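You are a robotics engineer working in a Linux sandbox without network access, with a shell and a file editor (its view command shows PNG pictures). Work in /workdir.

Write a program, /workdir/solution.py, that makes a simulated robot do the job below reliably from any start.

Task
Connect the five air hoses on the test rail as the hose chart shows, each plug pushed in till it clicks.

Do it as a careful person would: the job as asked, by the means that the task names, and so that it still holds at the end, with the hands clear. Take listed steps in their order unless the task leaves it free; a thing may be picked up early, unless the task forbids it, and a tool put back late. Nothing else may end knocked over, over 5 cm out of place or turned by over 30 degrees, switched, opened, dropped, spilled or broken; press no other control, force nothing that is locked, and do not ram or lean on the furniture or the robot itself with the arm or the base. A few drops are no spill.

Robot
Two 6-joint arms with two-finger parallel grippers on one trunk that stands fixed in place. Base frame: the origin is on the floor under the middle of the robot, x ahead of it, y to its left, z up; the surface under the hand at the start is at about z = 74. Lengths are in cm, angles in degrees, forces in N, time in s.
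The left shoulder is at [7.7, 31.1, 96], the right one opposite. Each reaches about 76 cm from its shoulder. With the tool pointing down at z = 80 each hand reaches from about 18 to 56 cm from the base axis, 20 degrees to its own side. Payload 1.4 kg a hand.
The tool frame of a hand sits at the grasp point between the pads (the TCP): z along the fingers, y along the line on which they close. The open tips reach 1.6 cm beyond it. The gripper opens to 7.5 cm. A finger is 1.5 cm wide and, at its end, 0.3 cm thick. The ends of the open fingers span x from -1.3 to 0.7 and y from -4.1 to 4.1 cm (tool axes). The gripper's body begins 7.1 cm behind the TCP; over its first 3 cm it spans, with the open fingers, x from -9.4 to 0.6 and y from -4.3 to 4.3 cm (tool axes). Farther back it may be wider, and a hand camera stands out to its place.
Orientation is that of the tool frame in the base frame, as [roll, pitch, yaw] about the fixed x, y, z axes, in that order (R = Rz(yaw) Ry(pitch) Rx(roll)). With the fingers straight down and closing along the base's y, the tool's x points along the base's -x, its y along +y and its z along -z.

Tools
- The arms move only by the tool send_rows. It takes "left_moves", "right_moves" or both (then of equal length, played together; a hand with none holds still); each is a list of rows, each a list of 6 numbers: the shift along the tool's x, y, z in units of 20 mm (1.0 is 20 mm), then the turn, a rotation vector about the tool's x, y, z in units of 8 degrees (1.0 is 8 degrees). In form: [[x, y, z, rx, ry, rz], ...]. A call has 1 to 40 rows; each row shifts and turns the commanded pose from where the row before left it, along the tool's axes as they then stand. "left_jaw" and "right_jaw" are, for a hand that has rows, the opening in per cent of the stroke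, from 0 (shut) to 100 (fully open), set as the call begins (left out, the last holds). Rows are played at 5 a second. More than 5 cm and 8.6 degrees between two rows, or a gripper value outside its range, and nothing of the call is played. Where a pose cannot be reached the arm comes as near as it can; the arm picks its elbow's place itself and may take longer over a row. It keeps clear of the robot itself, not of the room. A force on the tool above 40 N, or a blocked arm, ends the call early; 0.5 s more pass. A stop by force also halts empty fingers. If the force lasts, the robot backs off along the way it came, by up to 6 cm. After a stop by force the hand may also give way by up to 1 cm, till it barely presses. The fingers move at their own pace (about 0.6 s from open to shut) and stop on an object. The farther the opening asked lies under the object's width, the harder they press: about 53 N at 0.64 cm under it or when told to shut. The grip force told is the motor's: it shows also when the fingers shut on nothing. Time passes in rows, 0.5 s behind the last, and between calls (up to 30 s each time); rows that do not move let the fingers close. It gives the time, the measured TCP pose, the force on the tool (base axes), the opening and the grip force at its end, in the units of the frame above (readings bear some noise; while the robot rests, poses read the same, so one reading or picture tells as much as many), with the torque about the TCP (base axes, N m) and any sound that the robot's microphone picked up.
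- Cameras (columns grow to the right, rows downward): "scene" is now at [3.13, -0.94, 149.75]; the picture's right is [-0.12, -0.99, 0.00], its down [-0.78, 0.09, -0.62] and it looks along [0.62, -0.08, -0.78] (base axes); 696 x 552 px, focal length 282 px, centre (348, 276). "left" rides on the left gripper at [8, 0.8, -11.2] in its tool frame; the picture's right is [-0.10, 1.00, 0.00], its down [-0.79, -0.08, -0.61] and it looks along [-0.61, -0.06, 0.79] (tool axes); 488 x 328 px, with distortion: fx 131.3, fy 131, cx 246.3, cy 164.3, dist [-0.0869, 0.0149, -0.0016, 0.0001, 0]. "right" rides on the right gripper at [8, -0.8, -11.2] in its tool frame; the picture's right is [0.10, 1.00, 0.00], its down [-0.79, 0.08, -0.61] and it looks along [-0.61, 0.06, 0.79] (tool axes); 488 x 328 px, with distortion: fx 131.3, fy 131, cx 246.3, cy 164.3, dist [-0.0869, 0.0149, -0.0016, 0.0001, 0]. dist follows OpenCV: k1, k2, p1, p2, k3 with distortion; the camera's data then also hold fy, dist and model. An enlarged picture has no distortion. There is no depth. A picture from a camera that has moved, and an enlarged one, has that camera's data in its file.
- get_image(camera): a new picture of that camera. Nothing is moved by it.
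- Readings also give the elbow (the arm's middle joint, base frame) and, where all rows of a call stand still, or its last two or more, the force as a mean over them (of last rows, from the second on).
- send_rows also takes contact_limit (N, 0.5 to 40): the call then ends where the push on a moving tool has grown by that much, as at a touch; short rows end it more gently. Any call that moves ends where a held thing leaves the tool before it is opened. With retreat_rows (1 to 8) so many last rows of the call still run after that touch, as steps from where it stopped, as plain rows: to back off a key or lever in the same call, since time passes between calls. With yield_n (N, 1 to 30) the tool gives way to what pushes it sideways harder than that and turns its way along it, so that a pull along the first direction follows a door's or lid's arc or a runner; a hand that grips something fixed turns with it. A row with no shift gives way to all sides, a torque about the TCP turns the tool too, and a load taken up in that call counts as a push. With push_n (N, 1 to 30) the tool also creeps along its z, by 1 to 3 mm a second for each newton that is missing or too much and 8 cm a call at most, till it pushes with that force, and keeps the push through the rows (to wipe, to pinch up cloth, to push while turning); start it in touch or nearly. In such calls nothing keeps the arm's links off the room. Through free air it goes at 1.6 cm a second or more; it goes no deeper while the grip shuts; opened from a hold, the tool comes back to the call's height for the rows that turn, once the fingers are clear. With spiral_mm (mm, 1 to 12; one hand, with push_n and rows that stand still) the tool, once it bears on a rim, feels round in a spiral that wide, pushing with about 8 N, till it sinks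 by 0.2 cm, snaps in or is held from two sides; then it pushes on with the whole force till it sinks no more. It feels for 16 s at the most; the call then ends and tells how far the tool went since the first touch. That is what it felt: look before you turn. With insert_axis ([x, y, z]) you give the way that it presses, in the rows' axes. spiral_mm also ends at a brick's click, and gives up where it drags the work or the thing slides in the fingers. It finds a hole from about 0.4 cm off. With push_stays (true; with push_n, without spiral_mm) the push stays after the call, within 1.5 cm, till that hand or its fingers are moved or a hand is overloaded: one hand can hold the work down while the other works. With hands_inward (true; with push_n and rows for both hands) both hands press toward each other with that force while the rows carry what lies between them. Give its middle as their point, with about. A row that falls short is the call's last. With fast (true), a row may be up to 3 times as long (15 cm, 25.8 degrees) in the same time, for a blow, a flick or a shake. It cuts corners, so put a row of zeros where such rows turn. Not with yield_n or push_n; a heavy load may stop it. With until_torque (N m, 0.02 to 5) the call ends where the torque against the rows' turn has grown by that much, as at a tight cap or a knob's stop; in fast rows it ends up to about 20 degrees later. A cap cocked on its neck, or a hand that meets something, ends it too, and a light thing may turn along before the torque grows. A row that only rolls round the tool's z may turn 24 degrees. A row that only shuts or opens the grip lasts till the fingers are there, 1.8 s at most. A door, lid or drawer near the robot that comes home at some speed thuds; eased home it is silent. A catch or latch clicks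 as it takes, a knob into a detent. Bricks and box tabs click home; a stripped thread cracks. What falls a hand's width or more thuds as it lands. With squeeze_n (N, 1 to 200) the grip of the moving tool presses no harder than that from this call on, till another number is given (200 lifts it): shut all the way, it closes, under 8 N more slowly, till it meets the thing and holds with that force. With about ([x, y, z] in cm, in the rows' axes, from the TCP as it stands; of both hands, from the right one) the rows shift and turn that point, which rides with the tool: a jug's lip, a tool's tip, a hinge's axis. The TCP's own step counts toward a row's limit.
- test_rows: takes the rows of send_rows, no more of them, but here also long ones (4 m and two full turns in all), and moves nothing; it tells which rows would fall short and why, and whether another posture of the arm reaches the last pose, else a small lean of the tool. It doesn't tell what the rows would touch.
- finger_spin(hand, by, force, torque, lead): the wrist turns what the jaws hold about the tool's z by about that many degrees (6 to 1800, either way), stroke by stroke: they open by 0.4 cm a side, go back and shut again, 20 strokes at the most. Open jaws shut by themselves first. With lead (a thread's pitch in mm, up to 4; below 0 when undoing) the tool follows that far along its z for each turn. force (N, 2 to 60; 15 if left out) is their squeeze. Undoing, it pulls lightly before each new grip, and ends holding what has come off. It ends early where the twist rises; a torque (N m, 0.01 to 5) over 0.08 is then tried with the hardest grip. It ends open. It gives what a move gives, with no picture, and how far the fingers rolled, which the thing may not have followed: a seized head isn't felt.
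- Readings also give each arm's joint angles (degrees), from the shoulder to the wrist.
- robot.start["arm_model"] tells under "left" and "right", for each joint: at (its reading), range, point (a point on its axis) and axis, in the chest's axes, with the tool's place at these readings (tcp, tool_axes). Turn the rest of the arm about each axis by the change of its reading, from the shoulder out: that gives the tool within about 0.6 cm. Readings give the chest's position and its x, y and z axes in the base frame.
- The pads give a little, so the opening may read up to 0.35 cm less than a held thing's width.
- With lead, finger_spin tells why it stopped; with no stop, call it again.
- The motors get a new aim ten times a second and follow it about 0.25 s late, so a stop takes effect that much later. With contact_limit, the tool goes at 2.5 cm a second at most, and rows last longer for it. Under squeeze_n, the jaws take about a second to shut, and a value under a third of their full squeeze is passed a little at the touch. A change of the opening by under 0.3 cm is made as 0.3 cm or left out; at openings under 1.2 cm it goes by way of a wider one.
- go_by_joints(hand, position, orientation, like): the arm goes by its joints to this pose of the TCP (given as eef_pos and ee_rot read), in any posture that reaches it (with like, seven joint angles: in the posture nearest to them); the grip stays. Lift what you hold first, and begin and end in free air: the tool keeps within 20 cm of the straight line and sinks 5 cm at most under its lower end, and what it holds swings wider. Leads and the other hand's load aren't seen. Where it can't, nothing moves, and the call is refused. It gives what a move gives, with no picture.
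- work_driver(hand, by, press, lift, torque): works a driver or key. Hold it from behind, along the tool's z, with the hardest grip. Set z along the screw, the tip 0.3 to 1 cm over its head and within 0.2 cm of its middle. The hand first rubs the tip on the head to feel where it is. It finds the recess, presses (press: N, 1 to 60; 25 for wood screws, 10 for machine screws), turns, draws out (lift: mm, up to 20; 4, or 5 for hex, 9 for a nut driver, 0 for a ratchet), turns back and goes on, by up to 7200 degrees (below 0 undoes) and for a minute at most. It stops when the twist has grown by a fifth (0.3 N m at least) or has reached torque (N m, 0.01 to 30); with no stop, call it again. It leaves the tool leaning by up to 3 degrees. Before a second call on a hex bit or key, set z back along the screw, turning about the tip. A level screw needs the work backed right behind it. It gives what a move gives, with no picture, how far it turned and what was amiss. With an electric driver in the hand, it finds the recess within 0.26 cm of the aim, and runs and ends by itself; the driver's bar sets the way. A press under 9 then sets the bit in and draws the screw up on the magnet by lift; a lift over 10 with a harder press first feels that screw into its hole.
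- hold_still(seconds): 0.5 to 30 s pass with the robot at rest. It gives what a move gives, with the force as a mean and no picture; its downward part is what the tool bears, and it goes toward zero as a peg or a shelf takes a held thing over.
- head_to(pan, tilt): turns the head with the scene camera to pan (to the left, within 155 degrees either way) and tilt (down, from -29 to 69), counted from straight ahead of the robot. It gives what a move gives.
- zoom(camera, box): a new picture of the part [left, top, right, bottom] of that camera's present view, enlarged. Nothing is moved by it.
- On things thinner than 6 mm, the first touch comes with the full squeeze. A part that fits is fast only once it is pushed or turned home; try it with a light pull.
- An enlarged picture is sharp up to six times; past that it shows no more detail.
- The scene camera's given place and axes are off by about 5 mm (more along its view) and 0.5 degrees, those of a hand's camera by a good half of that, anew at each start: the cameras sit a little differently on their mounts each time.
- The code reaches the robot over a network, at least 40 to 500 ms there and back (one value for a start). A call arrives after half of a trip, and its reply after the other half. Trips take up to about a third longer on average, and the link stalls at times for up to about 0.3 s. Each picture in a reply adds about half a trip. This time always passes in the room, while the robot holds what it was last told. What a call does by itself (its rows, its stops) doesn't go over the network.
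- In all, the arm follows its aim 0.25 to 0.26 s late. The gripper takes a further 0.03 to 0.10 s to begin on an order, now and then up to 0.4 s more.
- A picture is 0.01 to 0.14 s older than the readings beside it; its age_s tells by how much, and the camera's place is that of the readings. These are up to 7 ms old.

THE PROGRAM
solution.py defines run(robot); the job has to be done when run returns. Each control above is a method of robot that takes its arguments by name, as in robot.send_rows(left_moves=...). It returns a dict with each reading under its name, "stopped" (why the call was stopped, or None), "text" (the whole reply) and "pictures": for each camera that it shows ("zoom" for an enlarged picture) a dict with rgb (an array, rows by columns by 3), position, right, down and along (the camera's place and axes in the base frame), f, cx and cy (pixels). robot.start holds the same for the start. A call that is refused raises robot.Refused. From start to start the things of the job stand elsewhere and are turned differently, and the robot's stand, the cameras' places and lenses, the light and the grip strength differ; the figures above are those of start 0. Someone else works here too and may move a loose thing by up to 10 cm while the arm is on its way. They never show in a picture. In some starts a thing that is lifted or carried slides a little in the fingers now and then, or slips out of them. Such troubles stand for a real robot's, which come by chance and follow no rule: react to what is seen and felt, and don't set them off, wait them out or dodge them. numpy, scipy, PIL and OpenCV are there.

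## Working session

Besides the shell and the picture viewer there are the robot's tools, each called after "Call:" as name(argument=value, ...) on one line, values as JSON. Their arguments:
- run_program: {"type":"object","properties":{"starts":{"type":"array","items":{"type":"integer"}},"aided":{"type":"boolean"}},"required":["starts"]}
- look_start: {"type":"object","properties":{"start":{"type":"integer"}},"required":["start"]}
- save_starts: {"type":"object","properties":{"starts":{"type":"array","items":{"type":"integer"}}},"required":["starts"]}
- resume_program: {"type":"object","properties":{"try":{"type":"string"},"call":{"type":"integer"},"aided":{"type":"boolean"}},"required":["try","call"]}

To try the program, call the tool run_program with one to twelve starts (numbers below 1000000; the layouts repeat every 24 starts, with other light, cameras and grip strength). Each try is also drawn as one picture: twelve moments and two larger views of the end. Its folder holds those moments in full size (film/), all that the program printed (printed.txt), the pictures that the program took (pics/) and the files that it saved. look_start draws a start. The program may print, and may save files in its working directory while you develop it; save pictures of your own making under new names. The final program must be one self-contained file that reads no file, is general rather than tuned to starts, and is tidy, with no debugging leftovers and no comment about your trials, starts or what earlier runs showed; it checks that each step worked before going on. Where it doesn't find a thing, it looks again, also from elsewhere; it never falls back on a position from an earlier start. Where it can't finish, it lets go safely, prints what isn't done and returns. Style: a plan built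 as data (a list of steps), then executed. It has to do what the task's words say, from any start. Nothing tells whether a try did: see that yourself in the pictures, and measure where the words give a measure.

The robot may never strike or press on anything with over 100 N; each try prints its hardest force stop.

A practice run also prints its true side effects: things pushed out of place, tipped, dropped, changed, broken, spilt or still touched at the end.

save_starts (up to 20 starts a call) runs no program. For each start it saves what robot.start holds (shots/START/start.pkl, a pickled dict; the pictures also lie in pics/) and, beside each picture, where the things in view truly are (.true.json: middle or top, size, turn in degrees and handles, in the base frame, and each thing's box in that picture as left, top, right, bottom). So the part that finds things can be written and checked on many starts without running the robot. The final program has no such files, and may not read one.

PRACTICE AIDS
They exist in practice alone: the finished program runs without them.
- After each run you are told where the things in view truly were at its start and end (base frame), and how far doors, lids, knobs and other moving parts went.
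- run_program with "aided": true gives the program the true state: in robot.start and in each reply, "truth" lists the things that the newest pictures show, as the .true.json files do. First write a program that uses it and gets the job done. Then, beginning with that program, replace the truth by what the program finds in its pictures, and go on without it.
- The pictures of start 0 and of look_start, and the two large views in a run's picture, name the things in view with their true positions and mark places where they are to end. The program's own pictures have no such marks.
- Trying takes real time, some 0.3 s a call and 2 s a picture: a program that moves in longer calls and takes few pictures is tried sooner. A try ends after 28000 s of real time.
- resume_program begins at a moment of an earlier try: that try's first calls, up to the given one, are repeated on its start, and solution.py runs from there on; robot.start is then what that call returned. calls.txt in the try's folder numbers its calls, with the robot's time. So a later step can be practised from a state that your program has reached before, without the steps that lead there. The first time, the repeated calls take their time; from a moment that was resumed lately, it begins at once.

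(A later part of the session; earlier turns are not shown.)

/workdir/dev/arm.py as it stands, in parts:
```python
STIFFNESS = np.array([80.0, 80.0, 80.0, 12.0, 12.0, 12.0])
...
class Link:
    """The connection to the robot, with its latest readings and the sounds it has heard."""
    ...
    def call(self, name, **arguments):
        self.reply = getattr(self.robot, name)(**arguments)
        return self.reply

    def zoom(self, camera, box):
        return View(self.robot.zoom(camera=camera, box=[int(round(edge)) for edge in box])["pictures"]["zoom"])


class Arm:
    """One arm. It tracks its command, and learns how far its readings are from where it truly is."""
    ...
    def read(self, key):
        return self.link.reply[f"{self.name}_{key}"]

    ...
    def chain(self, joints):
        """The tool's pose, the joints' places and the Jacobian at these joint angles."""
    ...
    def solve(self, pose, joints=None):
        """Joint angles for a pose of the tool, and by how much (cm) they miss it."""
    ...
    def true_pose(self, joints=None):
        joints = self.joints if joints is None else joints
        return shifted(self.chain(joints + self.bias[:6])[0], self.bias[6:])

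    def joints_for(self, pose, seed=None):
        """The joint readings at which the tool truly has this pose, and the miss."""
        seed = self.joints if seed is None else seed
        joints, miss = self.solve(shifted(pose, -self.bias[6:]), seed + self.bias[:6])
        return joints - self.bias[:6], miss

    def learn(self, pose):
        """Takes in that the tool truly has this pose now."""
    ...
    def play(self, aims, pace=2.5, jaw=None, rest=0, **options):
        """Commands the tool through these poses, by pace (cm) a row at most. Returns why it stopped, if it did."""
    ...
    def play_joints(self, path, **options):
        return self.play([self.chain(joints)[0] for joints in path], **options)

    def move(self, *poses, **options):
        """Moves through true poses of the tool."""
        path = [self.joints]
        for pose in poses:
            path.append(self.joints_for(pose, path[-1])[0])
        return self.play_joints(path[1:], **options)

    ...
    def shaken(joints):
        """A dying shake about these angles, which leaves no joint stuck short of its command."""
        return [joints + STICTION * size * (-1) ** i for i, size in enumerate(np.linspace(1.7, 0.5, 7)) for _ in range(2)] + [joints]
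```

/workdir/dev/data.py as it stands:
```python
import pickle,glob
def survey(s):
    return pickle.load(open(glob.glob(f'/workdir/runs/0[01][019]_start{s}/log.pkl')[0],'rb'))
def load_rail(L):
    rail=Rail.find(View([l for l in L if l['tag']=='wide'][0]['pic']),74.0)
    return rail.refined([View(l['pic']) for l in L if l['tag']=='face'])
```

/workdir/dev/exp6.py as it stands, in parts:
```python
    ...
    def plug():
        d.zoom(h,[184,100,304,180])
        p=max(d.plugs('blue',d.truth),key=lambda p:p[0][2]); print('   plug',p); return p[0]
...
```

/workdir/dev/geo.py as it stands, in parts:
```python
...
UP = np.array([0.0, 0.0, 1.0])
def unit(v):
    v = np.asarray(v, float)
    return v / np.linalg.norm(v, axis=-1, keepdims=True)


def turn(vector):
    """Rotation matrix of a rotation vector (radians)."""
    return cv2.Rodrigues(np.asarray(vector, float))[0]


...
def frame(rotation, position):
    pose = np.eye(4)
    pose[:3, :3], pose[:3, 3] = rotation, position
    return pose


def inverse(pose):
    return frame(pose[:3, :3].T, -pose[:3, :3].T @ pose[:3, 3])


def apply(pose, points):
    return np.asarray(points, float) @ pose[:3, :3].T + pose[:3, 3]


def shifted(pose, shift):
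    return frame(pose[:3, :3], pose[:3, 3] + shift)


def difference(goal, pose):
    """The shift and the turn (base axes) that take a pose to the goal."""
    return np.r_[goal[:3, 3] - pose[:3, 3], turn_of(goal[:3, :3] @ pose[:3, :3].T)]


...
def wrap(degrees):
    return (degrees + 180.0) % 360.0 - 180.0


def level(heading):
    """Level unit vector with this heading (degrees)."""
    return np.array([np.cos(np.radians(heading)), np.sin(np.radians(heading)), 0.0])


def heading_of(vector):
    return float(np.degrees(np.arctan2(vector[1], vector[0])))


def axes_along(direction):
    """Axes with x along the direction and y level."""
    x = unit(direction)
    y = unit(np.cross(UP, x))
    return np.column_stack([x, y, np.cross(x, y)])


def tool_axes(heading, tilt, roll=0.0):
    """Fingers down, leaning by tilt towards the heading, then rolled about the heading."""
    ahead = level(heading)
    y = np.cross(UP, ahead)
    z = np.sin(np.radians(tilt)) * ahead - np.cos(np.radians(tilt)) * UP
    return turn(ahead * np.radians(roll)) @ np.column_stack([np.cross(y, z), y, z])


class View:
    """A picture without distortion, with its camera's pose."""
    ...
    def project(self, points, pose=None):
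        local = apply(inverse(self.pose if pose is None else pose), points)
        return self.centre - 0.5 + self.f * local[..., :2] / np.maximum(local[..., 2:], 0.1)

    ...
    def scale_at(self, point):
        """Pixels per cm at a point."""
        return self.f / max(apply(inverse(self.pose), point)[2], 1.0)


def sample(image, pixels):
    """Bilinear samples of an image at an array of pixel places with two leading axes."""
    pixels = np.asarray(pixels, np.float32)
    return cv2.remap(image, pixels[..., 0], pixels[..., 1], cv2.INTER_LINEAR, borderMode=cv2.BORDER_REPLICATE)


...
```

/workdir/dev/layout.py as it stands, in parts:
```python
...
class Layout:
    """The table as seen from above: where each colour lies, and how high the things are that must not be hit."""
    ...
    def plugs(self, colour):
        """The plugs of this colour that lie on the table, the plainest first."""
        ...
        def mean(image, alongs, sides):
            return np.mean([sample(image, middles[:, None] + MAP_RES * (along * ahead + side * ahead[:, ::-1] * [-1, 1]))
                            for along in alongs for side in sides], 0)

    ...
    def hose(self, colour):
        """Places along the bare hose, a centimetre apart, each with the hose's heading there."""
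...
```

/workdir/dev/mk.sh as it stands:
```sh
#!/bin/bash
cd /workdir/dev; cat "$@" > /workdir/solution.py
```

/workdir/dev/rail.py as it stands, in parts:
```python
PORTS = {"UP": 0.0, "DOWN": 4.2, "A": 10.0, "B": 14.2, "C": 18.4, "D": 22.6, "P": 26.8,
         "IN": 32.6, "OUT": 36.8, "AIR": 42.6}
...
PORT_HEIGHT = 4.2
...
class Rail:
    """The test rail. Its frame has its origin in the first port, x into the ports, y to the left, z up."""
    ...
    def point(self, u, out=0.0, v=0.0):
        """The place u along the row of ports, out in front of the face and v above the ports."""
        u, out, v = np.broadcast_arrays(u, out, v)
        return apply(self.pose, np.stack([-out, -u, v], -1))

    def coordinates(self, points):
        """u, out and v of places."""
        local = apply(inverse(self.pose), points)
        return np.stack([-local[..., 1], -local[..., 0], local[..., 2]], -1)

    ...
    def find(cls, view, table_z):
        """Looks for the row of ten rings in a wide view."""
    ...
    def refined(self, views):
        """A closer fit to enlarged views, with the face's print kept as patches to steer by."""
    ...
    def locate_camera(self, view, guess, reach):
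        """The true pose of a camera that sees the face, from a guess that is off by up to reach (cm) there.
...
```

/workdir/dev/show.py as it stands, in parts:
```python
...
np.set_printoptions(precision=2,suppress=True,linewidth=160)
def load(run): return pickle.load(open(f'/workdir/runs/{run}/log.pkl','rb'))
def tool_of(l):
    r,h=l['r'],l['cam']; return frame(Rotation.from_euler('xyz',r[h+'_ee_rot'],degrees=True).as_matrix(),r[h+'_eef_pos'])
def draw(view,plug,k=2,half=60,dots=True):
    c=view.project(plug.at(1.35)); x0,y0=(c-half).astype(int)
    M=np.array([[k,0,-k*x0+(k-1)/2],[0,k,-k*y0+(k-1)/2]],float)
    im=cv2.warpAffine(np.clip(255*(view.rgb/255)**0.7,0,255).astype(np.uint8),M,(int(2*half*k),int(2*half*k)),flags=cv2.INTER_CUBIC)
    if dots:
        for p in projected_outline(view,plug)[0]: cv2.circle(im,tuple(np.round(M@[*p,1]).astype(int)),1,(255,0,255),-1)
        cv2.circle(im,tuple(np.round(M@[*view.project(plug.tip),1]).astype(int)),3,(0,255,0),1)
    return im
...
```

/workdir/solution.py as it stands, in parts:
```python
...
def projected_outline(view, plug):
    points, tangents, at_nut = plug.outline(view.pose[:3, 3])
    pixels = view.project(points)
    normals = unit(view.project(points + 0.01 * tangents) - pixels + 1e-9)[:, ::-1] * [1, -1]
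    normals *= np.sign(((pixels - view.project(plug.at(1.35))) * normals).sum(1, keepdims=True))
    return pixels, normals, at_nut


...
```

View /workdir/pics/a.png

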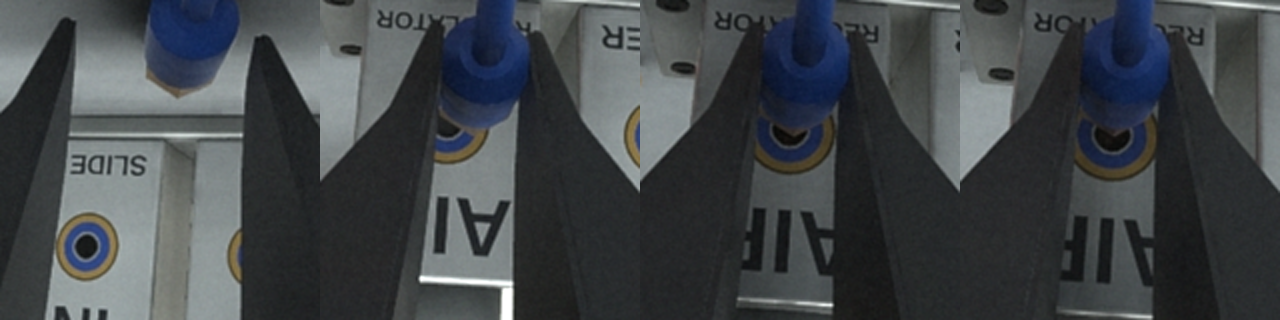

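```bash
cd /workdir/dev; cp plug.py plug_old.py; cat > plug.py <<'E'


PLUG_LENGTH = 4.3
BODY_RADIUS, HOSE_RADIUS = 0.8, 0.3
BODY_MIDDLE, BODY_END = 1.3, 2.3
BODY_PROFILE = ((0.0, 0.45), (0.4, BODY_RADIUS), (BODY_END, BODY_RADIUS))
HUES = {"red": (0.62, 0.2, 0.18), "yellow": (0.48, 0.4, 0.12), "green": (0.22, 0.5, 0.28),
        "blue": (0.17, 0.29, 0.54), "white": (0.333, 0.333, 0.333), "brass": (0.46, 0.345, 0.195)}


class Plug:
    """Where a plug is: the middle of its rear end and the direction of its pin."""

    def __init__(self, rear, axis):
        self.rear, self.axis = np.asarray(rear, float), unit(axis)

    def at(self, along):
        return self.rear + np.multiply.outer(along, self.axis)

    @property
    def middle(self):
        return self.at(BODY_MIDDLE)

    @property
    def tip(self):
        return self.at(PLUG_LENGTH)

    @property
    def heading(self):
        return heading_of(self.axis)

    @property
    def pose(self):
        return frame(axes_along(self.axis), self.middle)

    def carried(self, pose):
        return Plug(apply(pose, self.rear), pose[:3, :3] @ self.axis)

    def nudged(self, change):
        """The plug shifted along, to the side and up, and swung to the side and up."""
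        axis = unit(self.pose[:3, :3] @ np.r_[1.0, change[3:]])
        return Plug(apply(self.pose, change[:3]) - BODY_MIDDLE * axis, axis)

    def outline(self, view):
        """Points of the coloured body's outline in the plug's frame, their pixels and the outward normals there."""
        angles = np.linspace(0, 2 * np.pi, 90, endpoint=False)
        rings = np.vstack([np.column_stack([np.full(90, along - BODY_MIDDLE), radius * np.cos(angles), radius * np.sin(angles)])
                           for along, radius in BODY_PROFILE])
        pixels = view.project(apply(self.pose, rings))
        hull = cv2.convexHull(pixels.astype(np.float32), returnPoints=False)[:, 0]
        hull = np.r_[hull, hull[0]]
        run = np.r_[0.0, np.cumsum(np.linalg.norm(np.diff(pixels[hull], axis=0), axis=1))]
        steps = np.linspace(0, run[-1], 56, endpoint=False)
        points = np.column_stack([np.interp(steps, run, column) for column in rings[hull].T])
        pixels = view.project(apply(self.pose, points))
        normals = unit(np.roll(pixels, 1, 0) - np.roll(pixels, -1, 0))[:, ::-1] * [1, -1]
        return points, pixels, normals * np.sign(((pixels - pixels.mean(0)) * normals).sum(1, keepdims=True))


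def tones(rgb):
    """Hue (the shares of red, green and blue) and a weighted brightness of each pixel."""
    total = rgb.sum(-1, keepdims=True) + 18.0
    return np.concatenate([(rgb + 6.0) / total, 0.22 * np.log(total)], -1).astype(np.float32)


def edge_scores(tone, pixels, normals, colour, gap):
    """How much each place looks like the plug's outline, with the plug against the normal's way."""
    inner, outer = sample(tone, pixels - gap * normals), sample(tone, pixels + gap * normals)
    off_in, off_out = (np.linalg.norm(side[..., :3] - HUES[colour], axis=-1) for side in (inner, outer))
    step = np.maximum(off_out - off_in, 0)
    if colour == "white":
        step = step + np.maximum(inner[..., 3] - outer[..., 3], 0.4 * (outer[..., 3] - inner[..., 3]))
    return step / (0.12 + step) * np.exp(-(off_in / (0.08 if colour == "white" else 0.25)) ** 2)


def fit_plug(view, colour, guess, reach, doubts):
    """Fits a plug to its outline, from a guess that is off by up to reach (cm) across the view.

    doubts tell how far the guess may be off along, to the side and up (cm), and swung to the side and up (degrees).
    Returns the plug and the share of its outline that was seen.
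    """
    tone = tones(cv2.GaussianBlur(view.rgb, (0, 0), 0.9))
    scale = view.scale_at(guess.middle)
    doubts = np.r_[doubts[:3], np.radians(doubts[3:])]
    _, pixels, normals = guess.outline(view)
    steps = np.arange(-reach, reach + 0.01, 0.06)
    shifts = np.stack(np.meshgrid(steps, steps), -1).reshape(-1, 1, 2)
    scores = edge_scores(tone, pixels + scale * shifts, normals, colour, 0.1 * scale).mean(1)
    change = np.r_[guess.pose[:3, :3].T @ view.pose[:3, :2] @ shifts[np.argmax(scores), 0], 0.0, 0.0]
    for window in (0.24, 0.16, 0.1, 0.07):
        points, pixels, normals = guess.nudged(change).outline(view)
        offsets = np.linspace(-window, window, 29) * scale
        scores = edge_scores(tone, pixels + offsets[:, None, None] * normals, normals, colour, max(0.035 * scale, 1.3))
        peak = offsets[np.argmax(scores * (1 - 0.2 * (offsets[:, None] / offsets[-1]) ** 2), 0)]
        weights = scores ** 4 * (np.abs(offsets[:, None] - peak) < 0.06 * scale) + 1e-12
        edges = pixels + normals * ((weights * offsets[:, None]).sum(0) / weights.sum(0))[:, None]
        trust = np.clip(scores.max(0) / 0.25, 0, 1)

        def misses(x):
            seen = ((view.project(apply(guess.nudged(x).pose, points)) - edges) * normals).sum(1) / (0.2 * window + 0.02) / scale
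            return np.r_[trust * np.sign(seen) * np.sqrt(np.log1p(seen ** 2)), x / doubts]

        fit = least_squares(misses, change, max_nfev=10)
        change = fit.x
    return guess.nudged(change), float(np.mean((np.abs(fit.fun[:-5]) < trust) & (trust > 0.6)))
E
python - <<'E'
s=open('show.py').read()
s=s.replace("for p in projected_outline(view,plug)[0]","for p in plug.outline(view)[1]")
open('show.py','w').write(s)
s=open('arm.py').read()
s=s.replace("enumerate(np.linspace(1.7, 0.5, 7)) for _ in range(2)]","enumerate(np.linspace(2.0, 0.7, 8)) for _ in range(3)]")
open('arm.py','w').write(s)
E
cat > t_pitch.py <<'E'
exec(open('show.py').read())
rail=load_rail(survey(3)); ims=[]
for run,idx in (('016_start3',(0,2,3,4,7,13,16,17,18)),('023_start3',(0,1)),('014_start3',(0,5,10))):
  L=load(run)
  for i in idx:
    l=L[i]; v=View(l['pic']); tool=tool_of(l)
    r=rail.locate_camera(v,shifted(v.pose,[0.3,-0.9,-0.2]),1.8)
    if r is None: continue
    e=np.degrees(difference(r[0],v.pose)[3:]); v.pose=r[0]; print(run[:3],i,r[1],'camrot',e,end=' ')
    for t in l['truth']:
        if t['name']!='blue plug': continue
        ax=level(t['yaw']+90)*np.sin(np.radians(t['tilt']))-UP*np.cos(np.radians(t['tilt']))
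        g=Plug(np.array(t['centre'])+[0.2,-0.87,-0.24]-2.15*ax,ax)
        if np.abs(v.project(g.at(1.35))-244)[0]>80: continue
        t0=time.time();p,q=fit_plug(v,'blue',g,0.9,[2,2,2,10,10])
        print('q%.2f'%q,'d',p.at(1.35)-g.at(1.35),'dpitch %.1f dhead %.1f'%(np.degrees(np.arcsin(p.axis[2])-np.arcsin(ax[2])),heading_of(p.axis)-heading_of(ax)),'%.2fs'%(time.time()-t0),end='')
    print()
E
python t_pitch.py
```

```text
016 0 64 camrot [ 0.02 -1.1   2.25] 
016 2 33 camrot [0.11 0.69 1.62] q0.93 d [-0.22  0.09  0.15] dpitch 1.7 dhead 0.0 0.05s
016 3 22 camrot [0.15 1.1  1.72] q0.84 d [-0.15  0.06  0.14] dpitch 1.1 dhead 0.2 0.05s
016 4 19 camrot [ 0.15 -2.31  2.71] q0.84 d [ 0.11 -0.06 -0.17] dpitch 3.8 dhead -0.2 0.05s
016 7 18 camrot [ 0.39 -1.96  2.37] q0.89 d [ 0.13 -0.01 -0.11] dpitch 4.9 dhead -0.5 0.05s
016 13 18 camrot [ 0.24 -1.88  2.39] q0.82 d [ 0.04 -0.04 -0.08] dpitch 4.0 dhead 0.5 0.06s
016 16 33 camrot [ 0.37 -2.58  2.16] q0.91 d [-0.04 -0.29 -0.11] dpitch 3.8 dhead 1.2 0.05s
016 17 29 camrot [ 0.41 -2.47  2.52] q0.84 d [ 0.01 -0.31 -0.14] dpitch 3.1 dhead 0.7 0.05s
016 18 37 camrot [-0.16 -0.92  2.41] q0.80 d [-0.23 -0.01 -0.02] dpitch 2.3 dhead 2.3 0.06s
023 0 16 camrot [-0.02 -2.14  2.37] q0.86 d [ 0.17 -0.03 -0.1 ] dpitch 6.0 dhead -0.6 0.06s
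023 1 16 camrot [-0.01 -2.15  2.32] q0.86 d [ 0.24 -0.03 -0.11] dpitch 6.4 dhead -0.5 0.06s
014 0 37 camrot [-1.39 -2.17  0.99] q0.91 d [-0.2  -0.04 -0.  ] dpitch 1.2 dhead -0.8 0.05s
014 5 29 camrot [-1.4  -2.03  0.95] q0.91 d [-0.11 -0.04  0.04] dpitch 0.2 dhead -0.3 0.05s
014 10 30 camrot [-1.39 -2.05  0.84] q0.91 d [-0.17 -0.04  0.07] dpitch 0.1 dhead -0.4 0.04s
```

```bash
cd /workdir/dev; cat >> NOTES.tmp <<'E'
E
rm NOTES.tmp
cat > hand.py <<'E'


GRIP_TILT = 40.0
GRIP_ALONG, GRIP_ABOVE = 0.7, 0.75
PLUG_WIDTH = (1.3, 1.8)
HAND_BALLS = np.array([[-0.4, 0.0, 0.2, 1.6], [-1.6, 0.0, -2.0, 2.7], [-3.2, 0.0, -4.8, 3.8], [-4.4, 0.0, -9.0, 5.2],
                       [-4.4, 0.0, -14.0, 4.8], [-4.4, 0.0, -19.0, 4.8], [3.5, 0.0, -11.8, 2.6], [8.7, 0.0, -12.0, 2.9]])


class Hand(Arm):
    """An arm with its gripper, its camera and the plug it holds (in the tool's frame)."""

    def __init__(self, link, name):
        super().__init__(link, name)
        self.camera = View(link.call("get_image", camera=name)["pictures"][name])
        self.camera.pose = inverse(self.reading) @ self.camera.pose
        self.held = None
        self.calibrated = False

    def look(self, point, magnification):
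        """An enlarged view about a point of the tool's frame, with its camera's pose in that frame."""
        half = self.camera.size / (2.0 * magnification)
        middle = np.clip(self.camera.project(point), half, self.camera.size - half)
        view = self.link.zoom(self.name, np.r_[middle - half, middle + half])
        view.pose = inverse(self.reading) @ view.pose
        return view

    def see_plug(self, colour, guess, reach, doubts):
        """Fits a plug that is given in the base frame. Returns it and the share of its outline that was seen."""
        tool = self.true_pose()
        view = self.look(apply(inverse(tool), guess.middle), 6.0 if reach < 1.0 else 4.5)
        view.pose = tool @ view.pose
        return fit_plug(view, colour, guess, reach, doubts)

    def see_rail(self, rail, point, magnification):
        """Corrects what the arm knows of its true pose by the print on the rail. Tells whether it saw the print."""
        tool = self.true_pose()
        view = self.look(apply(inverse(tool), point), magnification)
        found = rail.locate_camera(view, tool @ view.pose, 1.8 if self.calibrated else 2.8)
        if found is not None:
            self.learn(found[0] @ inverse(view.pose))
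        return found is not None

    def balls(self, joints):
        """Centres and radii of balls that cover the gripper, the camera and the forearm."""
        pose, pivots, _ = self.chain(joints + self.bias[:6])
        forearm = [pivots[3] + share * (pivots[2] - pivots[3]) for share in (0.0, 0.3, 0.6, 1.0)]
        return np.vstack([apply(pose, HAND_BALLS[:, :3]), forearm]) + self.bias[6:], np.r_[HAND_BALLS[:, 3], [6.0] * 4]

    def route(self, start, goal):
        count = int(np.degrees(np.abs(goal - start).max()) / 7.0) + 1
        return [start + (goal - start) * (i + 1) / count for i in range(count)]

    def travel(self, pose, **options):
        """Goes to a true pose by turning each joint evenly."""
        return self.play_joints(self.route(self.joints, self.joints_for(pose, self.seed_for(pose))[0]), **options)

    def seed_for(self, pose):
        """Joint angles from which the usual posture for this pose is found."""
        swing = heading_of(pose[:3, 3] - self.pivots[0])
        twist = np.clip(wrap(swing - heading_of(pose[:3, 1]) + 90.0), -110, 110)
        return np.radians([np.sign(self.axes[0, 2]) * (swing - self.swing) + np.degrees(self.home[0]), 30, 80, 60, 90, 0 * twist])

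    def settle(self, pose, **options):
        return self.play_joints(self.shaken(self.joints_for(pose)[0]), **options)

    def set_jaw(self, jaw, **options):
        return self.play([], jaw=jaw, rest=4, **options)

    def pose_with_tip(self, goal):
        """The pose of the tool at which the held plug's tip has this pose."""
        side = unit(np.cross(np.cross(self.held.axis, [0.0, 1.0, 0.0]), self.held.axis))
        return goal @ inverse(frame(np.column_stack([self.held.axis, side, np.cross(self.held.axis, side)]), self.held.tip))

    def rock_in(self, pose, direction, force):
        """Pushes the held plug with this force while it rocks about its tip in a dying spiral."""
        joints = self.joints_for(pose)[0]
        tip = apply(pose, self.held.tip)
        wrench = np.r_[direction, np.cross(tip - pose[:3, 3], direction)]
        lead = self.chain(joints)[2].T @ wrench / 100.0 / STIFFNESS
        path = [joints + share * force * lead for share in (1 / 3, 2 / 3, 1.0)]
        ramp = path[::-1] + [joints]
        for i, size in enumerate(np.radians(np.linspace(6.0, 1.0, 24))):
            rock = turn(size * axes_along(direction)[:, 1:] @ [np.cos(i * np.pi / 4), np.sin(i * np.pi / 4)])
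            path.append(self.joints_for(frame(rock, tip - rock @ tip) @ pose, joints)[0] + force * lead)
        return self.play_joints(path + ramp, pace=4.5)
E
python - <<'E'
exec(open('show.py').read()+open('arm.py').read())
for s in (3,9):
  st=pickle.load(open(f'../shots/{s}/start.pkl','rb'))
  class R: start=st
  for n in ('left','right'):
    a=Arm(Link(R),n); print(n,np.degrees(a.home),a.axes[0],a.pivots[0],heading_of(a.pivots[3]-a.pivots[0]), np.degrees(a.limits))
    for p,h in (([45,30*a.side,78],0),([45,30*a.side,78],60),([45,0,78],0),([65,30*a.side,75],0)):
        q,m=a.solve(frame(tool_axes(h,40),p)); print('  ',p,h,np.degrees(q),round(m,2))
print(st['pictures']['left'].keys())
E
```

```text
left [-32.92   5.03  90.26  84.2   90.87 -32.57] [ 0.  0. -1.] [ 6.   30.   91.93] 32.885225223930526 [[-148.  -88.    2.  -88.    2. -118.]
 [ 173.  118.  175.   88.  178.  118.]]
   [45, 30.0, 78] 0 [ -0.04  24.1  135.53 -19.63  89.99  -0.01] 0.0
   [45, 30.0, 78] 60 [ 10.14  31.9  116.57  15.64 127.21  64.77] 0.0
   [45, 0, 78] 0 [ 43.41  42.7   99.06   6.88 116.23  35.95] 0.0
   [65, 30.0, 75] 0 [-0.03 60.94 72.79  6.27 90.   -0.01] 0.0
right [-33.01   5.06  90.47  83.82  90.72 -32.59] [0. 0. 1.] [  5.98 -30.    91.93] -33.029569586995954 [[-148.  -88.    2.  -88.    2. -118.]
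 [ 173.  118.  175.   88.  178.  118.]]
   [45, -30.0, 78] 0 [  0.04  24.12 135.49 -19.61  90.01   0.  ] 0.0
   [45, -30.0, 78] 60 [-10.13  31.93 116.51  15.65  52.8  -64.78] 0.0
   [45, 0, 78] 0 [ 43.45  42.74  98.99   6.91 116.23  35.94] 0.0
   [65, -30.0, 75] 0 [ 0.03 60.98 72.72  6.3  90.01 -0.  ] 0.0
left [42.46 14.34 78.61 86.97 90.35 42.1 ] [ 0.  0. -1.] [ 6.01 30.   91.92] -42.48054362839135 [[-148.  -88.    2.  -88.    2. -118.]
 [ 173.  118.  175.   88.  178.  118.]]
   [45, 30.0, 78] 0 [ -0.04  24.06 135.57 -19.63  89.99  -0.  ] 0.0
   [45, 30.0, 78] 60 [ 10.14  31.87 116.6   15.64 127.2   64.79] 0.0
   [45, 0, 78] 0 [ 43.42  42.67  99.09   6.89 116.23  35.96] 0.0
   [65, 30.0, 75] 0 [-0.03 60.91 72.83  6.26 89.99 -0.  ] 0.0
right [-37.55   4.04  91.55  83.8   90.71 -37.6 ] [0. 0. 1.] [  5.99 -30.    91.92] -37.56848928222536 [[-148.  -88.    2.  -88.    2. -118.]
 [ 173.  118.  175.   88.  178.  118.]]
   [45, -30.0, 78] 0 [  0.02  24.08 135.53 -19.61  90.    -0.  ] 0.0
   [45, -30.0, 78] 60 [-10.14  31.9  116.53  15.67  52.79 -64.78] 0.0
   [45, 0, 78] 0 [ 43.45  42.7   99.05   6.88 116.22  35.95] 0.0
   [65, -30.0, 75] 0 [ 0.02 60.95 72.77  6.27 90.   -0.  ] 0.0
dict_keys(['position', 'right', 'down', 'along', 'f', 'cx', 'cy', 'fy', 'dist', 'model', 'age_s', 'rgb'])
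```

```bash
cd /workdir/dev; python - <<'E'
s=open('hand.py').read()
i=s.index("    def seed_for"); j=s.index("    def settle")
s=s[:i]+s[j:]
s=s.replace("self.joints_for(pose, self.seed_for(pose))[0]","self.joints_for(pose, NEUTRAL)[0]")
s=s.replace("GRIP_TILT = 40.0\n","GRIP_TILT = 40.0\nNEUTRAL = np.radians([0.0, 30.0, 100.0, 30.0, 90.0, 0.0])\n")
open('hand.py','w').write(s)
E
cat > job.py <<'E'


PARKED = np.array([26.0, 46.0, 102.0])
SAFE_HEIGHT, CARRY_HEIGHT = 20.0, 27.0


class Trouble(Exception):
    """A step did not work."""


def grip_pose(plug):
    axes = axes_along(plug.axis)
    return frame(axes @ tool_axes(0.0, GRIP_TILT), plug.at(GRIP_ALONG) + GRIP_ABOVE * axes[:, 2])


class Job:
    def __init__(self, robot):
        self.link = Link(robot)
        self.hands = {name: Hand(self.link, name) for name in ("left", "right")}
        self.table_z = 74.0
        self.rail = self.scene = None

    def raise_to(self, hand, height, **options):
        pose = hand.true_pose()
        rise = self.table_z + height - pose[2, 3]
        return hand.move(shifted(pose, rise * UP), **options) if rise > 1.0 else None

    def park(self, hand):
        pose = frame(tool_axes(0.0, 0.0), PARKED * [1, hand.side, 1])
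        if np.linalg.norm(difference(pose, hand.true_pose())[:3]) > 4.0:
            self.raise_to(hand, SAFE_HEIGHT, pace=4.0)
            hand.travel(pose, pace=4.5)

    def scene_view(self, points, least=58.0):
        pixels = self.scene.project(points).reshape(-1, 2)
        middle, half = (pixels.max(0) + pixels.min(0)) / 2, np.maximum((pixels.max(0) - pixels.min(0)) / 2, [least, 0.79 * least])
        return self.link.zoom("scene", np.r_[np.maximum(middle - half, 0), np.minimum(middle + half, self.scene.size)])

    def survey(self):
        self.link.call("head_to", pan=0, tilt=55)
        for hand in self.hands.values():
            self.park(hand)
        self.scene = View(self.link.call("get_image", camera="scene")["pictures"]["scene"])
        rail = Rail.find(self.scene_view([[44, 36, 78], [44, -36, 78], [64, 0, 78]]), self.table_z)
        self.rail = rail.refined([self.scene_view(rail.point(u)) for u in (6.0, 21.3, 36.6)])
        self.table_z = self.rail.table_z

    def layout(self):
        for hand in self.hands.values():
            self.park(hand)
        return Layout([self.scene_view([[22, -3 * side, self.table_z], [22, 52 * side, self.table_z], [85, -3 * side, self.table_z]])
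                       for side in (1, -1)], self.rail)

    def calibrate(self, hand):
        u = 21.3 - 12.0 * hand.side
        pose = frame(tool_axes(self.rail.heading, GRIP_TILT - 10), self.rail.point(u, 7.0, 7.0))
        hand.travel(shifted(pose, 9.0 * UP), pace=4.5, jaw=100)
        hand.move(pose, pace=3.0)
        for _ in range(2):
            hand.calibrated = hand.see_rail(self.rail, self.rail.point(u), 2.0)

    def take(self, hand, colour, plug):
        hand.travel(shifted(grip_pose(plug), 16.0 * UP), pace=4.5, jaw=48)
        hand.move(shifted(grip_pose(plug), 4.0 * UP), pace=3.0)
        plug, seen = hand.see_plug(colour, plug, 2.2, [1.5, 1.5, 1.0, 10.0, 4.0])
        if seen < 0.5:
            raise Trouble("the plug is not where it was")
        hand.settle(shifted(grip_pose(plug), 1.8 * UP))
        plug, seen = hand.see_plug(colour, plug, 0.8, [0.7, 0.7, 0.5, 4.0, 3.0])
        plug = Plug(plug.middle - BODY_MIDDLE * level(plug.heading), level(plug.heading))
        hand.move(shifted(grip_pose(plug), -1.0 * UP), pace=0.7)
        hand.set_jaw(0)
        hand.held = plug.carried(inverse(hand.true_pose()))
        if not PLUG_WIDTH[0] < hand.read("opening") < PLUG_WIDTH[1]:
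            raise Trouble("the fingers did not close on the plug")
        hand.move(shifted(grip_pose(plug), 5.0 * UP), pace=1.5)
        self.measure_held(hand, colour, 0.9, [0.6, 0.15, 0.5, 1.5, 2.5])

    def measure_held(self, hand, colour, reach, doubts):
        tool = hand.true_pose()
        plug, seen = hand.see_plug(colour, hand.held.carried(tool), reach, doubts)
        hand.held = plug.carried(inverse(tool))
        return seen

    def at_port(self, hand, u, out, v=0.0):
        return hand.pose_with_tip(frame(self.rail.pose[:3, :3], self.rail.point(u, out, v)))

    def tip_place(self, hand, colour, u):
        self.measure_held(hand, colour, 0.3, [0.2, 0.1, 0.15, 0.7, 0.7])
        hand.see_rail(self.rail, self.rail.point(u, 0.0, 0.5), 3.0)
        return self.rail.coordinates(apply(hand.true_pose(), hand.held.tip)) - [u, 0.0, 0.0]

    def carry(self, hand, u, drag, height):
        self.raise_to(hand, height, pace=3.0)
        hand.travel(self.at_port(hand, u + drag, 4.0, height - PORT_HEIGHT), pace=3.0)
        hand.move(self.at_port(hand, u + drag, 4.0, 5.0), self.at_port(hand, u, 2.5, 3.0), self.at_port(hand, u, 2.0), pace=2.0)

    def insert(self, hand, colour, u):
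        for v in (0.0, -0.2, 0.2):
            self.tip_place(hand, colour, u)
            for _ in range(3):
                hand.settle(self.at_port(hand, u, 0.65, v))
                place = self.tip_place(hand, colour, u)
                if np.hypot(place[0], place[2] - v) < 0.15:
                    break
            hand.settle(self.at_port(hand, u, -0.5, v))
            self.tip_place(hand, colour, u)
            hand.rock_in(self.at_port(hand, u, -0.6, v), self.rail.pose[:3, 0], 18.0)
            snapped = "snap" in self.link.reply["text"]
            place = self.tip_place(hand, colour, u)
            if snapped:
                return
            hand.move(self.at_port(hand, u, 2.0))
        raise Trouble("the plug does not go in")

    def let_go(self, hand):
        hand.play_joints([hand.joints], pace=1.5)
        hand.set_jaw(36)
        hand.held = None
        hand.move(shifted(hand.true_pose(), 4.0 * UP - 1.5 * self.rail.pose[:3, 0]), pace=1.5)
E
cat > dbg.py <<'E'


import pickle, time
np.set_printoptions(precision=2, suppress=True, linewidth=170)
LOG = []
TRUTH = [None]
TAG = ['']
_call = Link.call
NCALL = [0]
def extra(r):
    return [l[:110] for l in r['text'].split('\n') if l.strip() and not l.startswith(('time_s','left_','right_','chest','head','left joints','right joints'))]
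def call(self, name, **a):
    r = _call(self, name, **a); NCALL[0] += 1
    if name == 'send_rows' and extra(r): print('   !', extra(r))
    return r
Link.call = call
def _zoom(self, camera, box):
    z = self.robot.zoom(camera=camera, box=[int(round(edge)) for edge in box]); NCALL[0] += 1
    TRUTH[0] = z.get('truth')
    p = dict(z['pictures']['zoom']); ok, jpg = cv2.imencode('.png', p['rgb']); p['rgb'] = jpg
    LOG.append(dict(tag=TAG[0], call=NCALL[0], cam=camera, pic=p, truth=z.get('truth'), r={k: v for k, v in self.reply.items() if k not in ('pictures', 'truth')}))
    return View(z['pictures']['zoom'])
Link.zoom = _zoom
def tplugs(col):
    return [t for t in TRUTH[0] or [] if t['name'] == col + ' plug']
def tshow(t): return f"{t['centre']} {wrap(t['yaw']+90):.0f} {t['tilt']}"
def tnear(col, p):
    T = tplugs(col)
    return tshow(min(T, key=lambda t: np.linalg.norm(t['centre'] - p.at(2.15)))) if T else ''
def pshow(p): return f"{p.at(2.15)} {p.heading:.0f} {90 + np.degrees(np.arcsin(p.axis[2])):.0f}"
def savelog(): pickle.dump(LOG, open('log.pkl', 'wb'))
_see = Hand.see_plug
def see(self, colour, guess, reach, doubts):
    TAG[0] = f"{'held' if self.held else 'lying'} {colour}"
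    tool = self.true_pose()
    p, q = _see(self, colour, guess, reach, doubts)
    LOG[-1].update(tool=tool, reading=self.reading, guess=(guess.rear, guess.axis), fit=(p.rear, p.axis), reach=reach, doubts=doubts, seen=q)
    d = apply(inverse(guess.pose), p.middle)
    if not self.held or reach > 0.5 or np.abs(d).max() > 0.1 or q < 0.6:
        print(f" [{len(LOG)-1}] {TAG[0]} q{q:.2f} d{d} {pshow(p)} | {tnear(colour, p)}", f"s{-p.carried(inverse(tool)).rear @ p.carried(inverse(tool)).axis:.2f}" if self.held else '')
    TAG[0] = ''
    return p, q
Hand.see_plug = see
_rail = Hand.see_rail
def seer(self, rail, point, m):
    TAG[0] = 'rail'; before = self.true_pose(); ok = _rail(self, rail, point, m); TAG[0] = ''
    e = difference(self.true_pose(), before)
    LOG[-1].update(tool=before, reading=self.reading, after=self.true_pose())
    if not ok or np.abs(e[:3]).max() > 0.3: print(f" [{len(LOG)-1}] rail", ok, e[:3], np.degrees(e[3:]))
    return ok
Hand.see_rail = seer
_tip = Job.tip_place
def tip(self, hand, colour, u):
    p = _tip(self, hand, colour, u); w = hand.held.carried(hand.true_pose())
    print(f" c{NCALL[0]} tip {p} hd {w.heading - self.rail.heading:.1f} p {np.degrees(np.arcsin(w.axis[2])):.1f} | {tnear(colour, w)}")
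    return p
Job.tip_place = tip
E
cat > exp20.py <<'E'


def run(robot):
    job=Job(robot)
    try:
        job.survey(); pickle.dump(job.rail.pose,open('rail.pkl','wb'))
        for h in job.hands.values(): job.calibrate(h); job.park(h)
        for colour,port,name,drag,first in (('blue','P','right',0,1),('blue','AIR','right',0,0),('green','C','left',6,1),('green','IN','right',0,0)):
            lay=job.layout(); hand=job.hands[name]
            plugs=lay.plugs(colour); print(colour,port,[pshow(p) for p in plugs],[tshow(t) for t in tplugs(colour)])
            if first: plug=max(plugs,key=lambda p:(p.middle-plugs[0].middle-plugs[1].middle)@level(plugs[0].heading+90))
            else: plug=min(plugs,key=lambda p:p.middle[0])
            job.take(hand,colour,plug)
            job.carry(hand,PORTS[port],drag,CARRY_HEIGHT if first and colour!='blue' else 9)
            job.insert(hand,colour,PORTS[port]); job.let_go(hand); job.park(hand)
            TAG[0]='after'; job.scene_view(job.rail.point([[10],[48]],[0,20])); TAG[0]=''
    except Trouble as t: print('TROUBLE',t)
    finally: savelog()
E
python - <<'E'
s=open('show.py').read()
s=s.replace("def load(run): return pickle.load(open(f'/workdir/runs/{run}/log.pkl','rb'))","""def load(run):
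    L=pickle.load(open(glob.glob(f'/workdir/runs/{run}*/log.pkl')[0],'rb'))
    for l in L:
        if np.ndim(l['pic']['rgb'])<3: l['pic']['rgb']=cv2.imdecode(l['pic']['rgb'],1)
    return L""")
open('show.py','w').write(s)
E
./mk.sh geo.py rail.py plug.py layout.py arm.py hand.py job.py dbg.py exp20.py; cd ..; python -c "import solution"
```

```text
(no output)
```

Call:
run_program(starts=[3], aided=true)

```text
start 3: the program crashed; ended at 0 s after 1 calls; force stops 0; side effects: none; picture: runs/025_start3/film.png
truly, at the start (base frame, cm): red air hose middle [43.9, -29.7, 74.5]; red plug middle [37.7, -22.7, 74.8], turned 17.0 degrees; red plug middle [45.0, -20.4, 74.8], turned 17.0 degrees; yellow air hose middle [75.6, 38.0, 74.5]; yellow plug middle [77.2, 28.7, 74.8], turned 166.0 degrees; yellow plug middle [69.8, 30.5, 74.8], turned 166.0 degrees; green air hose middle [52.4, 38.9, 74.5]; green plug middle [52.3, 29.5, 74.8], turned 155.0 degrees; green plug middle [45.3, 32.7, 74.8], turned 156.0 degrees; white air hose middle [55.8, -37.7, 74.5]; white plug middle [49.6, -30.6, 74.8], turned 17.0 degrees; white plug middle [56.8, -28.4, 74.8], turned 17.0 degrees; blue air hose middle [34.0, 0.9, 74.5]; blue plug middle [43.4, 1.2, 74.8], turned -112.0 degrees; blue plug middle [40.6, -5.8, 74.8], turned -112.0 degrees
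truly, at the end (base frame, cm): red air hose middle [43.9, -29.7, 74.5]; red plug middle [37.7, -22.7, 74.8], turned 17.0 degrees; red plug middle [45.0, -20.4, 74.8], turned 17.0 degrees; yellow air hose middle [75.6, 38.0, 74.5]; yellow plug middle [77.2, 28.7, 74.8], turned 166.0 degrees; yellow plug middle [69.8, 30.5, 74.8], turned 166.0 degrees; green air hose middle [52.4, 38.9, 74.5]; green plug middle [52.3, 29.5, 74.8], turned 155.0 degrees; green plug middle [45.3, 32.7, 74.8], turned 156.0 degrees; white air hose middle [55.8, -37.7, 74.5]; white plug middle [49.6, -30.6, 74.8], turned 17.0 degrees; white plug middle [56.8, -28.4, 74.8], turned 17.0 degrees; blue air hose middle [34.0, 0.9, 74.5]; blue plug middle [43.4, 1.2, 74.8], turned -112.0 degrees; blue plug middle [40.6, -5.8, 74.8], turned -112.0 degrees
Traceback (most recent call last):
  File "solution.py", line 966, in run
    job=Job(robot)
  File "solution.py", line 804, in __init__
    self.hands = {name: Hand(self.link, name) for name in ("left", "right")}
                        ~~~~^^^^^^^^^^^^^^^^^
  File "solution.py", line 721, in __init__
    self.camera.pose = inverse(self.reading) @ self.camera.pose
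                               ^^^^^^^^^^^^
  File "solution.py", line 618, in reading
    return frame(Rotation.from_euler("xyz", self.read("ee_rot"), degrees=True).as_matrix(), self.read("eef_pos"))
                                            ~~~~~~~~~^^^^^^^^^^
  File "solution.py", line 614, in read
    return self.link.reply[f"{self.name}_{key}"]
           ~~~~~~~~~~~~~~~^^^^^^^^^^^^^^^^^^^^^^
KeyError: 'left_ee_rot'
```

```bash
cd /workdir/dev; python - <<'E'
s=open('arm.py').read()
s=s.replace("""    def zoom(self, camera""","""    def picture(self, camera):
        return View(self.robot.get_image(camera=camera)["pictures"][camera])

    def zoom(self, camera""")
open('arm.py','w').write(s)
s=open('hand.py').read()
s=s.replace('View(link.call("get_image", camera=name)["pictures"][name])','link.picture(name)')
open('hand.py','w').write(s)
s=open('job.py').read()
s=s.replace('View(self.link.call("get_image", camera="scene")["pictures"]["scene"])','self.link.picture("scene")')
open('job.py','w').write(s)
s=open('dbg.py').read()
s=s.replace("def _zoom","_pic = Link.picture\ndef pic(self, camera):\n    NCALL[0] += 1\n    return _pic(self, camera)\nLink.picture = pic\ndef _zoom")
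open('dbg.py','w').write(s)
E
./mk.sh geo.py rail.py plug.py layout.py arm.py hand.py job.py dbg.py exp20.py
```

```text
(no output)
```

Call:
run_program(starts=[3], aided=true)

```text
start 3: the program ran to its end; ended at 161 s after 88 calls; force stops 0; side effects: ar blue hose a is still touched; picture: runs/026_start3/film.png
truly, at the start (base frame, cm): red air hose middle [43.9, -29.7, 74.5]; red plug middle [37.7, -22.7, 74.8], turned 17.0 degrees; red plug middle [45.0, -20.4, 74.8], turned 17.0 degrees; yellow air hose middle [75.6, 38.0, 74.5]; yellow plug middle [77.2, 28.7, 74.8], turned 166.0 degrees; yellow plug middle [69.8, 30.5, 74.8], turned 166.0 degrees; green air hose middle [52.4, 38.9, 74.5]; green plug middle [52.3, 29.5, 74.8], turned 155.0 degrees; green plug middle [45.3, 32.7, 74.8], turned 156.0 degrees; white air hose middle [55.8, -37.7, 74.5]; white plug middle [49.6, -30.6, 74.8], turned 17.0 degrees; white plug middle [56.8, -28.4, 74.8], turned 17.0 degrees; blue air hose middle [34.0, 0.9, 74.5]; blue plug middle [43.4, 1.2, 74.8], turned -112.0 degrees; blue plug middle [40.6, -5.8, 74.8], turned -112.0 degrees
truly, at the end (base frame, cm): red air hose middle [43.9, -29.7, 74.5]; red plug middle [37.7, -22.7, 74.8], turned 17.0 degrees; red plug middle [45.0, -20.4, 74.8], turned 17.0 degrees; yellow air hose middle [75.6, 38.0, 74.5]; yellow plug middle [77.2, 28.7, 74.8], turned 166.0 degrees; yellow plug middle [69.8, 30.5, 74.8], turned 166.0 degrees; green air hose middle [52.4, 38.9, 74.5]; green plug middle [52.3, 29.5, 74.8], turned 155.0 degrees; green plug middle [45.3, 32.7, 74.8], turned 156.0 degrees; white air hose middle [55.8, -37.7, 74.5]; white plug middle [49.6, -30.6, 74.8], turned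 17.0 degrees; blue air hose middle [36.8, -9.9, 76.0]; blue plug middle [44.8, -5.8, 77.6], turned -89.0 degrees; blue plug middle [45.9, -12.7, 74.8], turned -85.0 degrees; hose chart middle [77.6, -0.8, 87.3], turned -98.0 degrees
 [4] rail True [ 0.25 -1.16  0.24] [-1.51 -2.03  1.24]
 [6] rail True [ 0.56 -0.84 -0.16] [ 0.35 -1.22  2.17]
blue P ['[43.66  0.3  74.81] -22 90', '[40.91 -6.83 74.81] -22 90'] ['[43.4, 1.2, 74.8] -22 90', '[40.6, -5.8, 74.8] -22 90']
 [10] lying blue q0.93 d[-0.55  0.31  0.25] [43.27  0.8  75.08] -22 92 | [43.4, 1.2, 74.8] -22 90 
 [11] lying blue q0.77 d[-0.3   0.12 -0.01] [43.05  1.03 75.07] -22 92 | [43.4, 1.2, 74.8] -22 90 
 [12] held blue q0.62 d[ 0. -0. -0.] [42.55  0.45 79.11] -22 89 | [43.0, 0.7, 78.8] -22 89 s0.76
 [13] held blue q0.75 d[ 0.05  0.03 -0.13] [44.82 -6.43 78.36] 0 90 | [45.1, -5.5, 78.4] 0 90 s0.71
 c36 tip [ 0.03  2.34 -0.01] hd 0.1 p 0.5 | [45.1, -5.5, 78.4] 0 90
 c39 tip [ 0.08  0.87 -0.2 ] hd -0.0 p -0.0 | [46.5, -5.6, 78.2] 0 89
 c42 tip [ 0.15  0.79 -0.41] hd 0.1 p -0.1 | [46.6, -5.7, 78.0] 0 88
 c45 tip [ 0.17  0.78 -0.39] hd 0.1 p 0.2 | [46.5, -5.7, 78.0] 0 88
 c48 tip [ 0.13  0.42 -0.86] hd 0.7 p -1.6 | [46.8, -5.7, 77.6] 1 86
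 c51 tip [ 0.15  0.42 -0.77] hd 0.7 p -2.1 | [46.8, -5.7, 77.7] 1 85
 c54 tip [ 0.52  1.96 -0.66] hd 0.4 p -0.8 | [45.2, -6.1, 77.8] 1 86
 c57 tip [-0.16  0.77 -0.28] hd 0.2 p -0.1 | [46.3, -5.4, 78.2] 1 86
 c60 tip [ 0.    0.84 -0.58] hd 0.0 p -0.2 | [46.3, -5.6, 77.9] 0 86
 c63 tip [ 0.15  0.88 -0.61] hd 0.2 p -0.3 | [46.2, -5.7, 77.8] 1 86
 c66 tip [ 0.05  0.23 -0.86] hd 0.6 p -1.3 | [46.8, -5.6, 77.6] 1 84
 c69 tip [ 0.08  0.2  -0.75] hd 0.6 p -2.0 | [46.8, -5.6, 77.8] 1 84
 c72 tip [ 0.12  2.16 -0.83] hd 0.3 p -0.8 | [44.8, -5.7, 77.7] 1 84
 c75 tip [-0.04  0.95 -0.07] hd 0.5 p -0.4 | [46.0, -5.5, 78.4] 1 85
 c78 tip [ 0.23  0.71 -0.17] hd 0.1 p -0.3 | [46.2, -5.8, 78.3] 0 84
 c81 tip [ 0.01  0.85 -0.12] hd 0.1 p -0.4 | [46.1, -5.6, 78.4] 0 84
 c84 tip [ 0.17  0.11 -0.3 ] hd 0.3 p -0.7 | [46.8, -5.7, 78.2] 1 84
 c87 tip [ 0.14  0.13 -0.18] hd 0.2 p -1.7 | [46.8, -5.7, 78.3] 1 83
TROUBLE the plug does not go in
```

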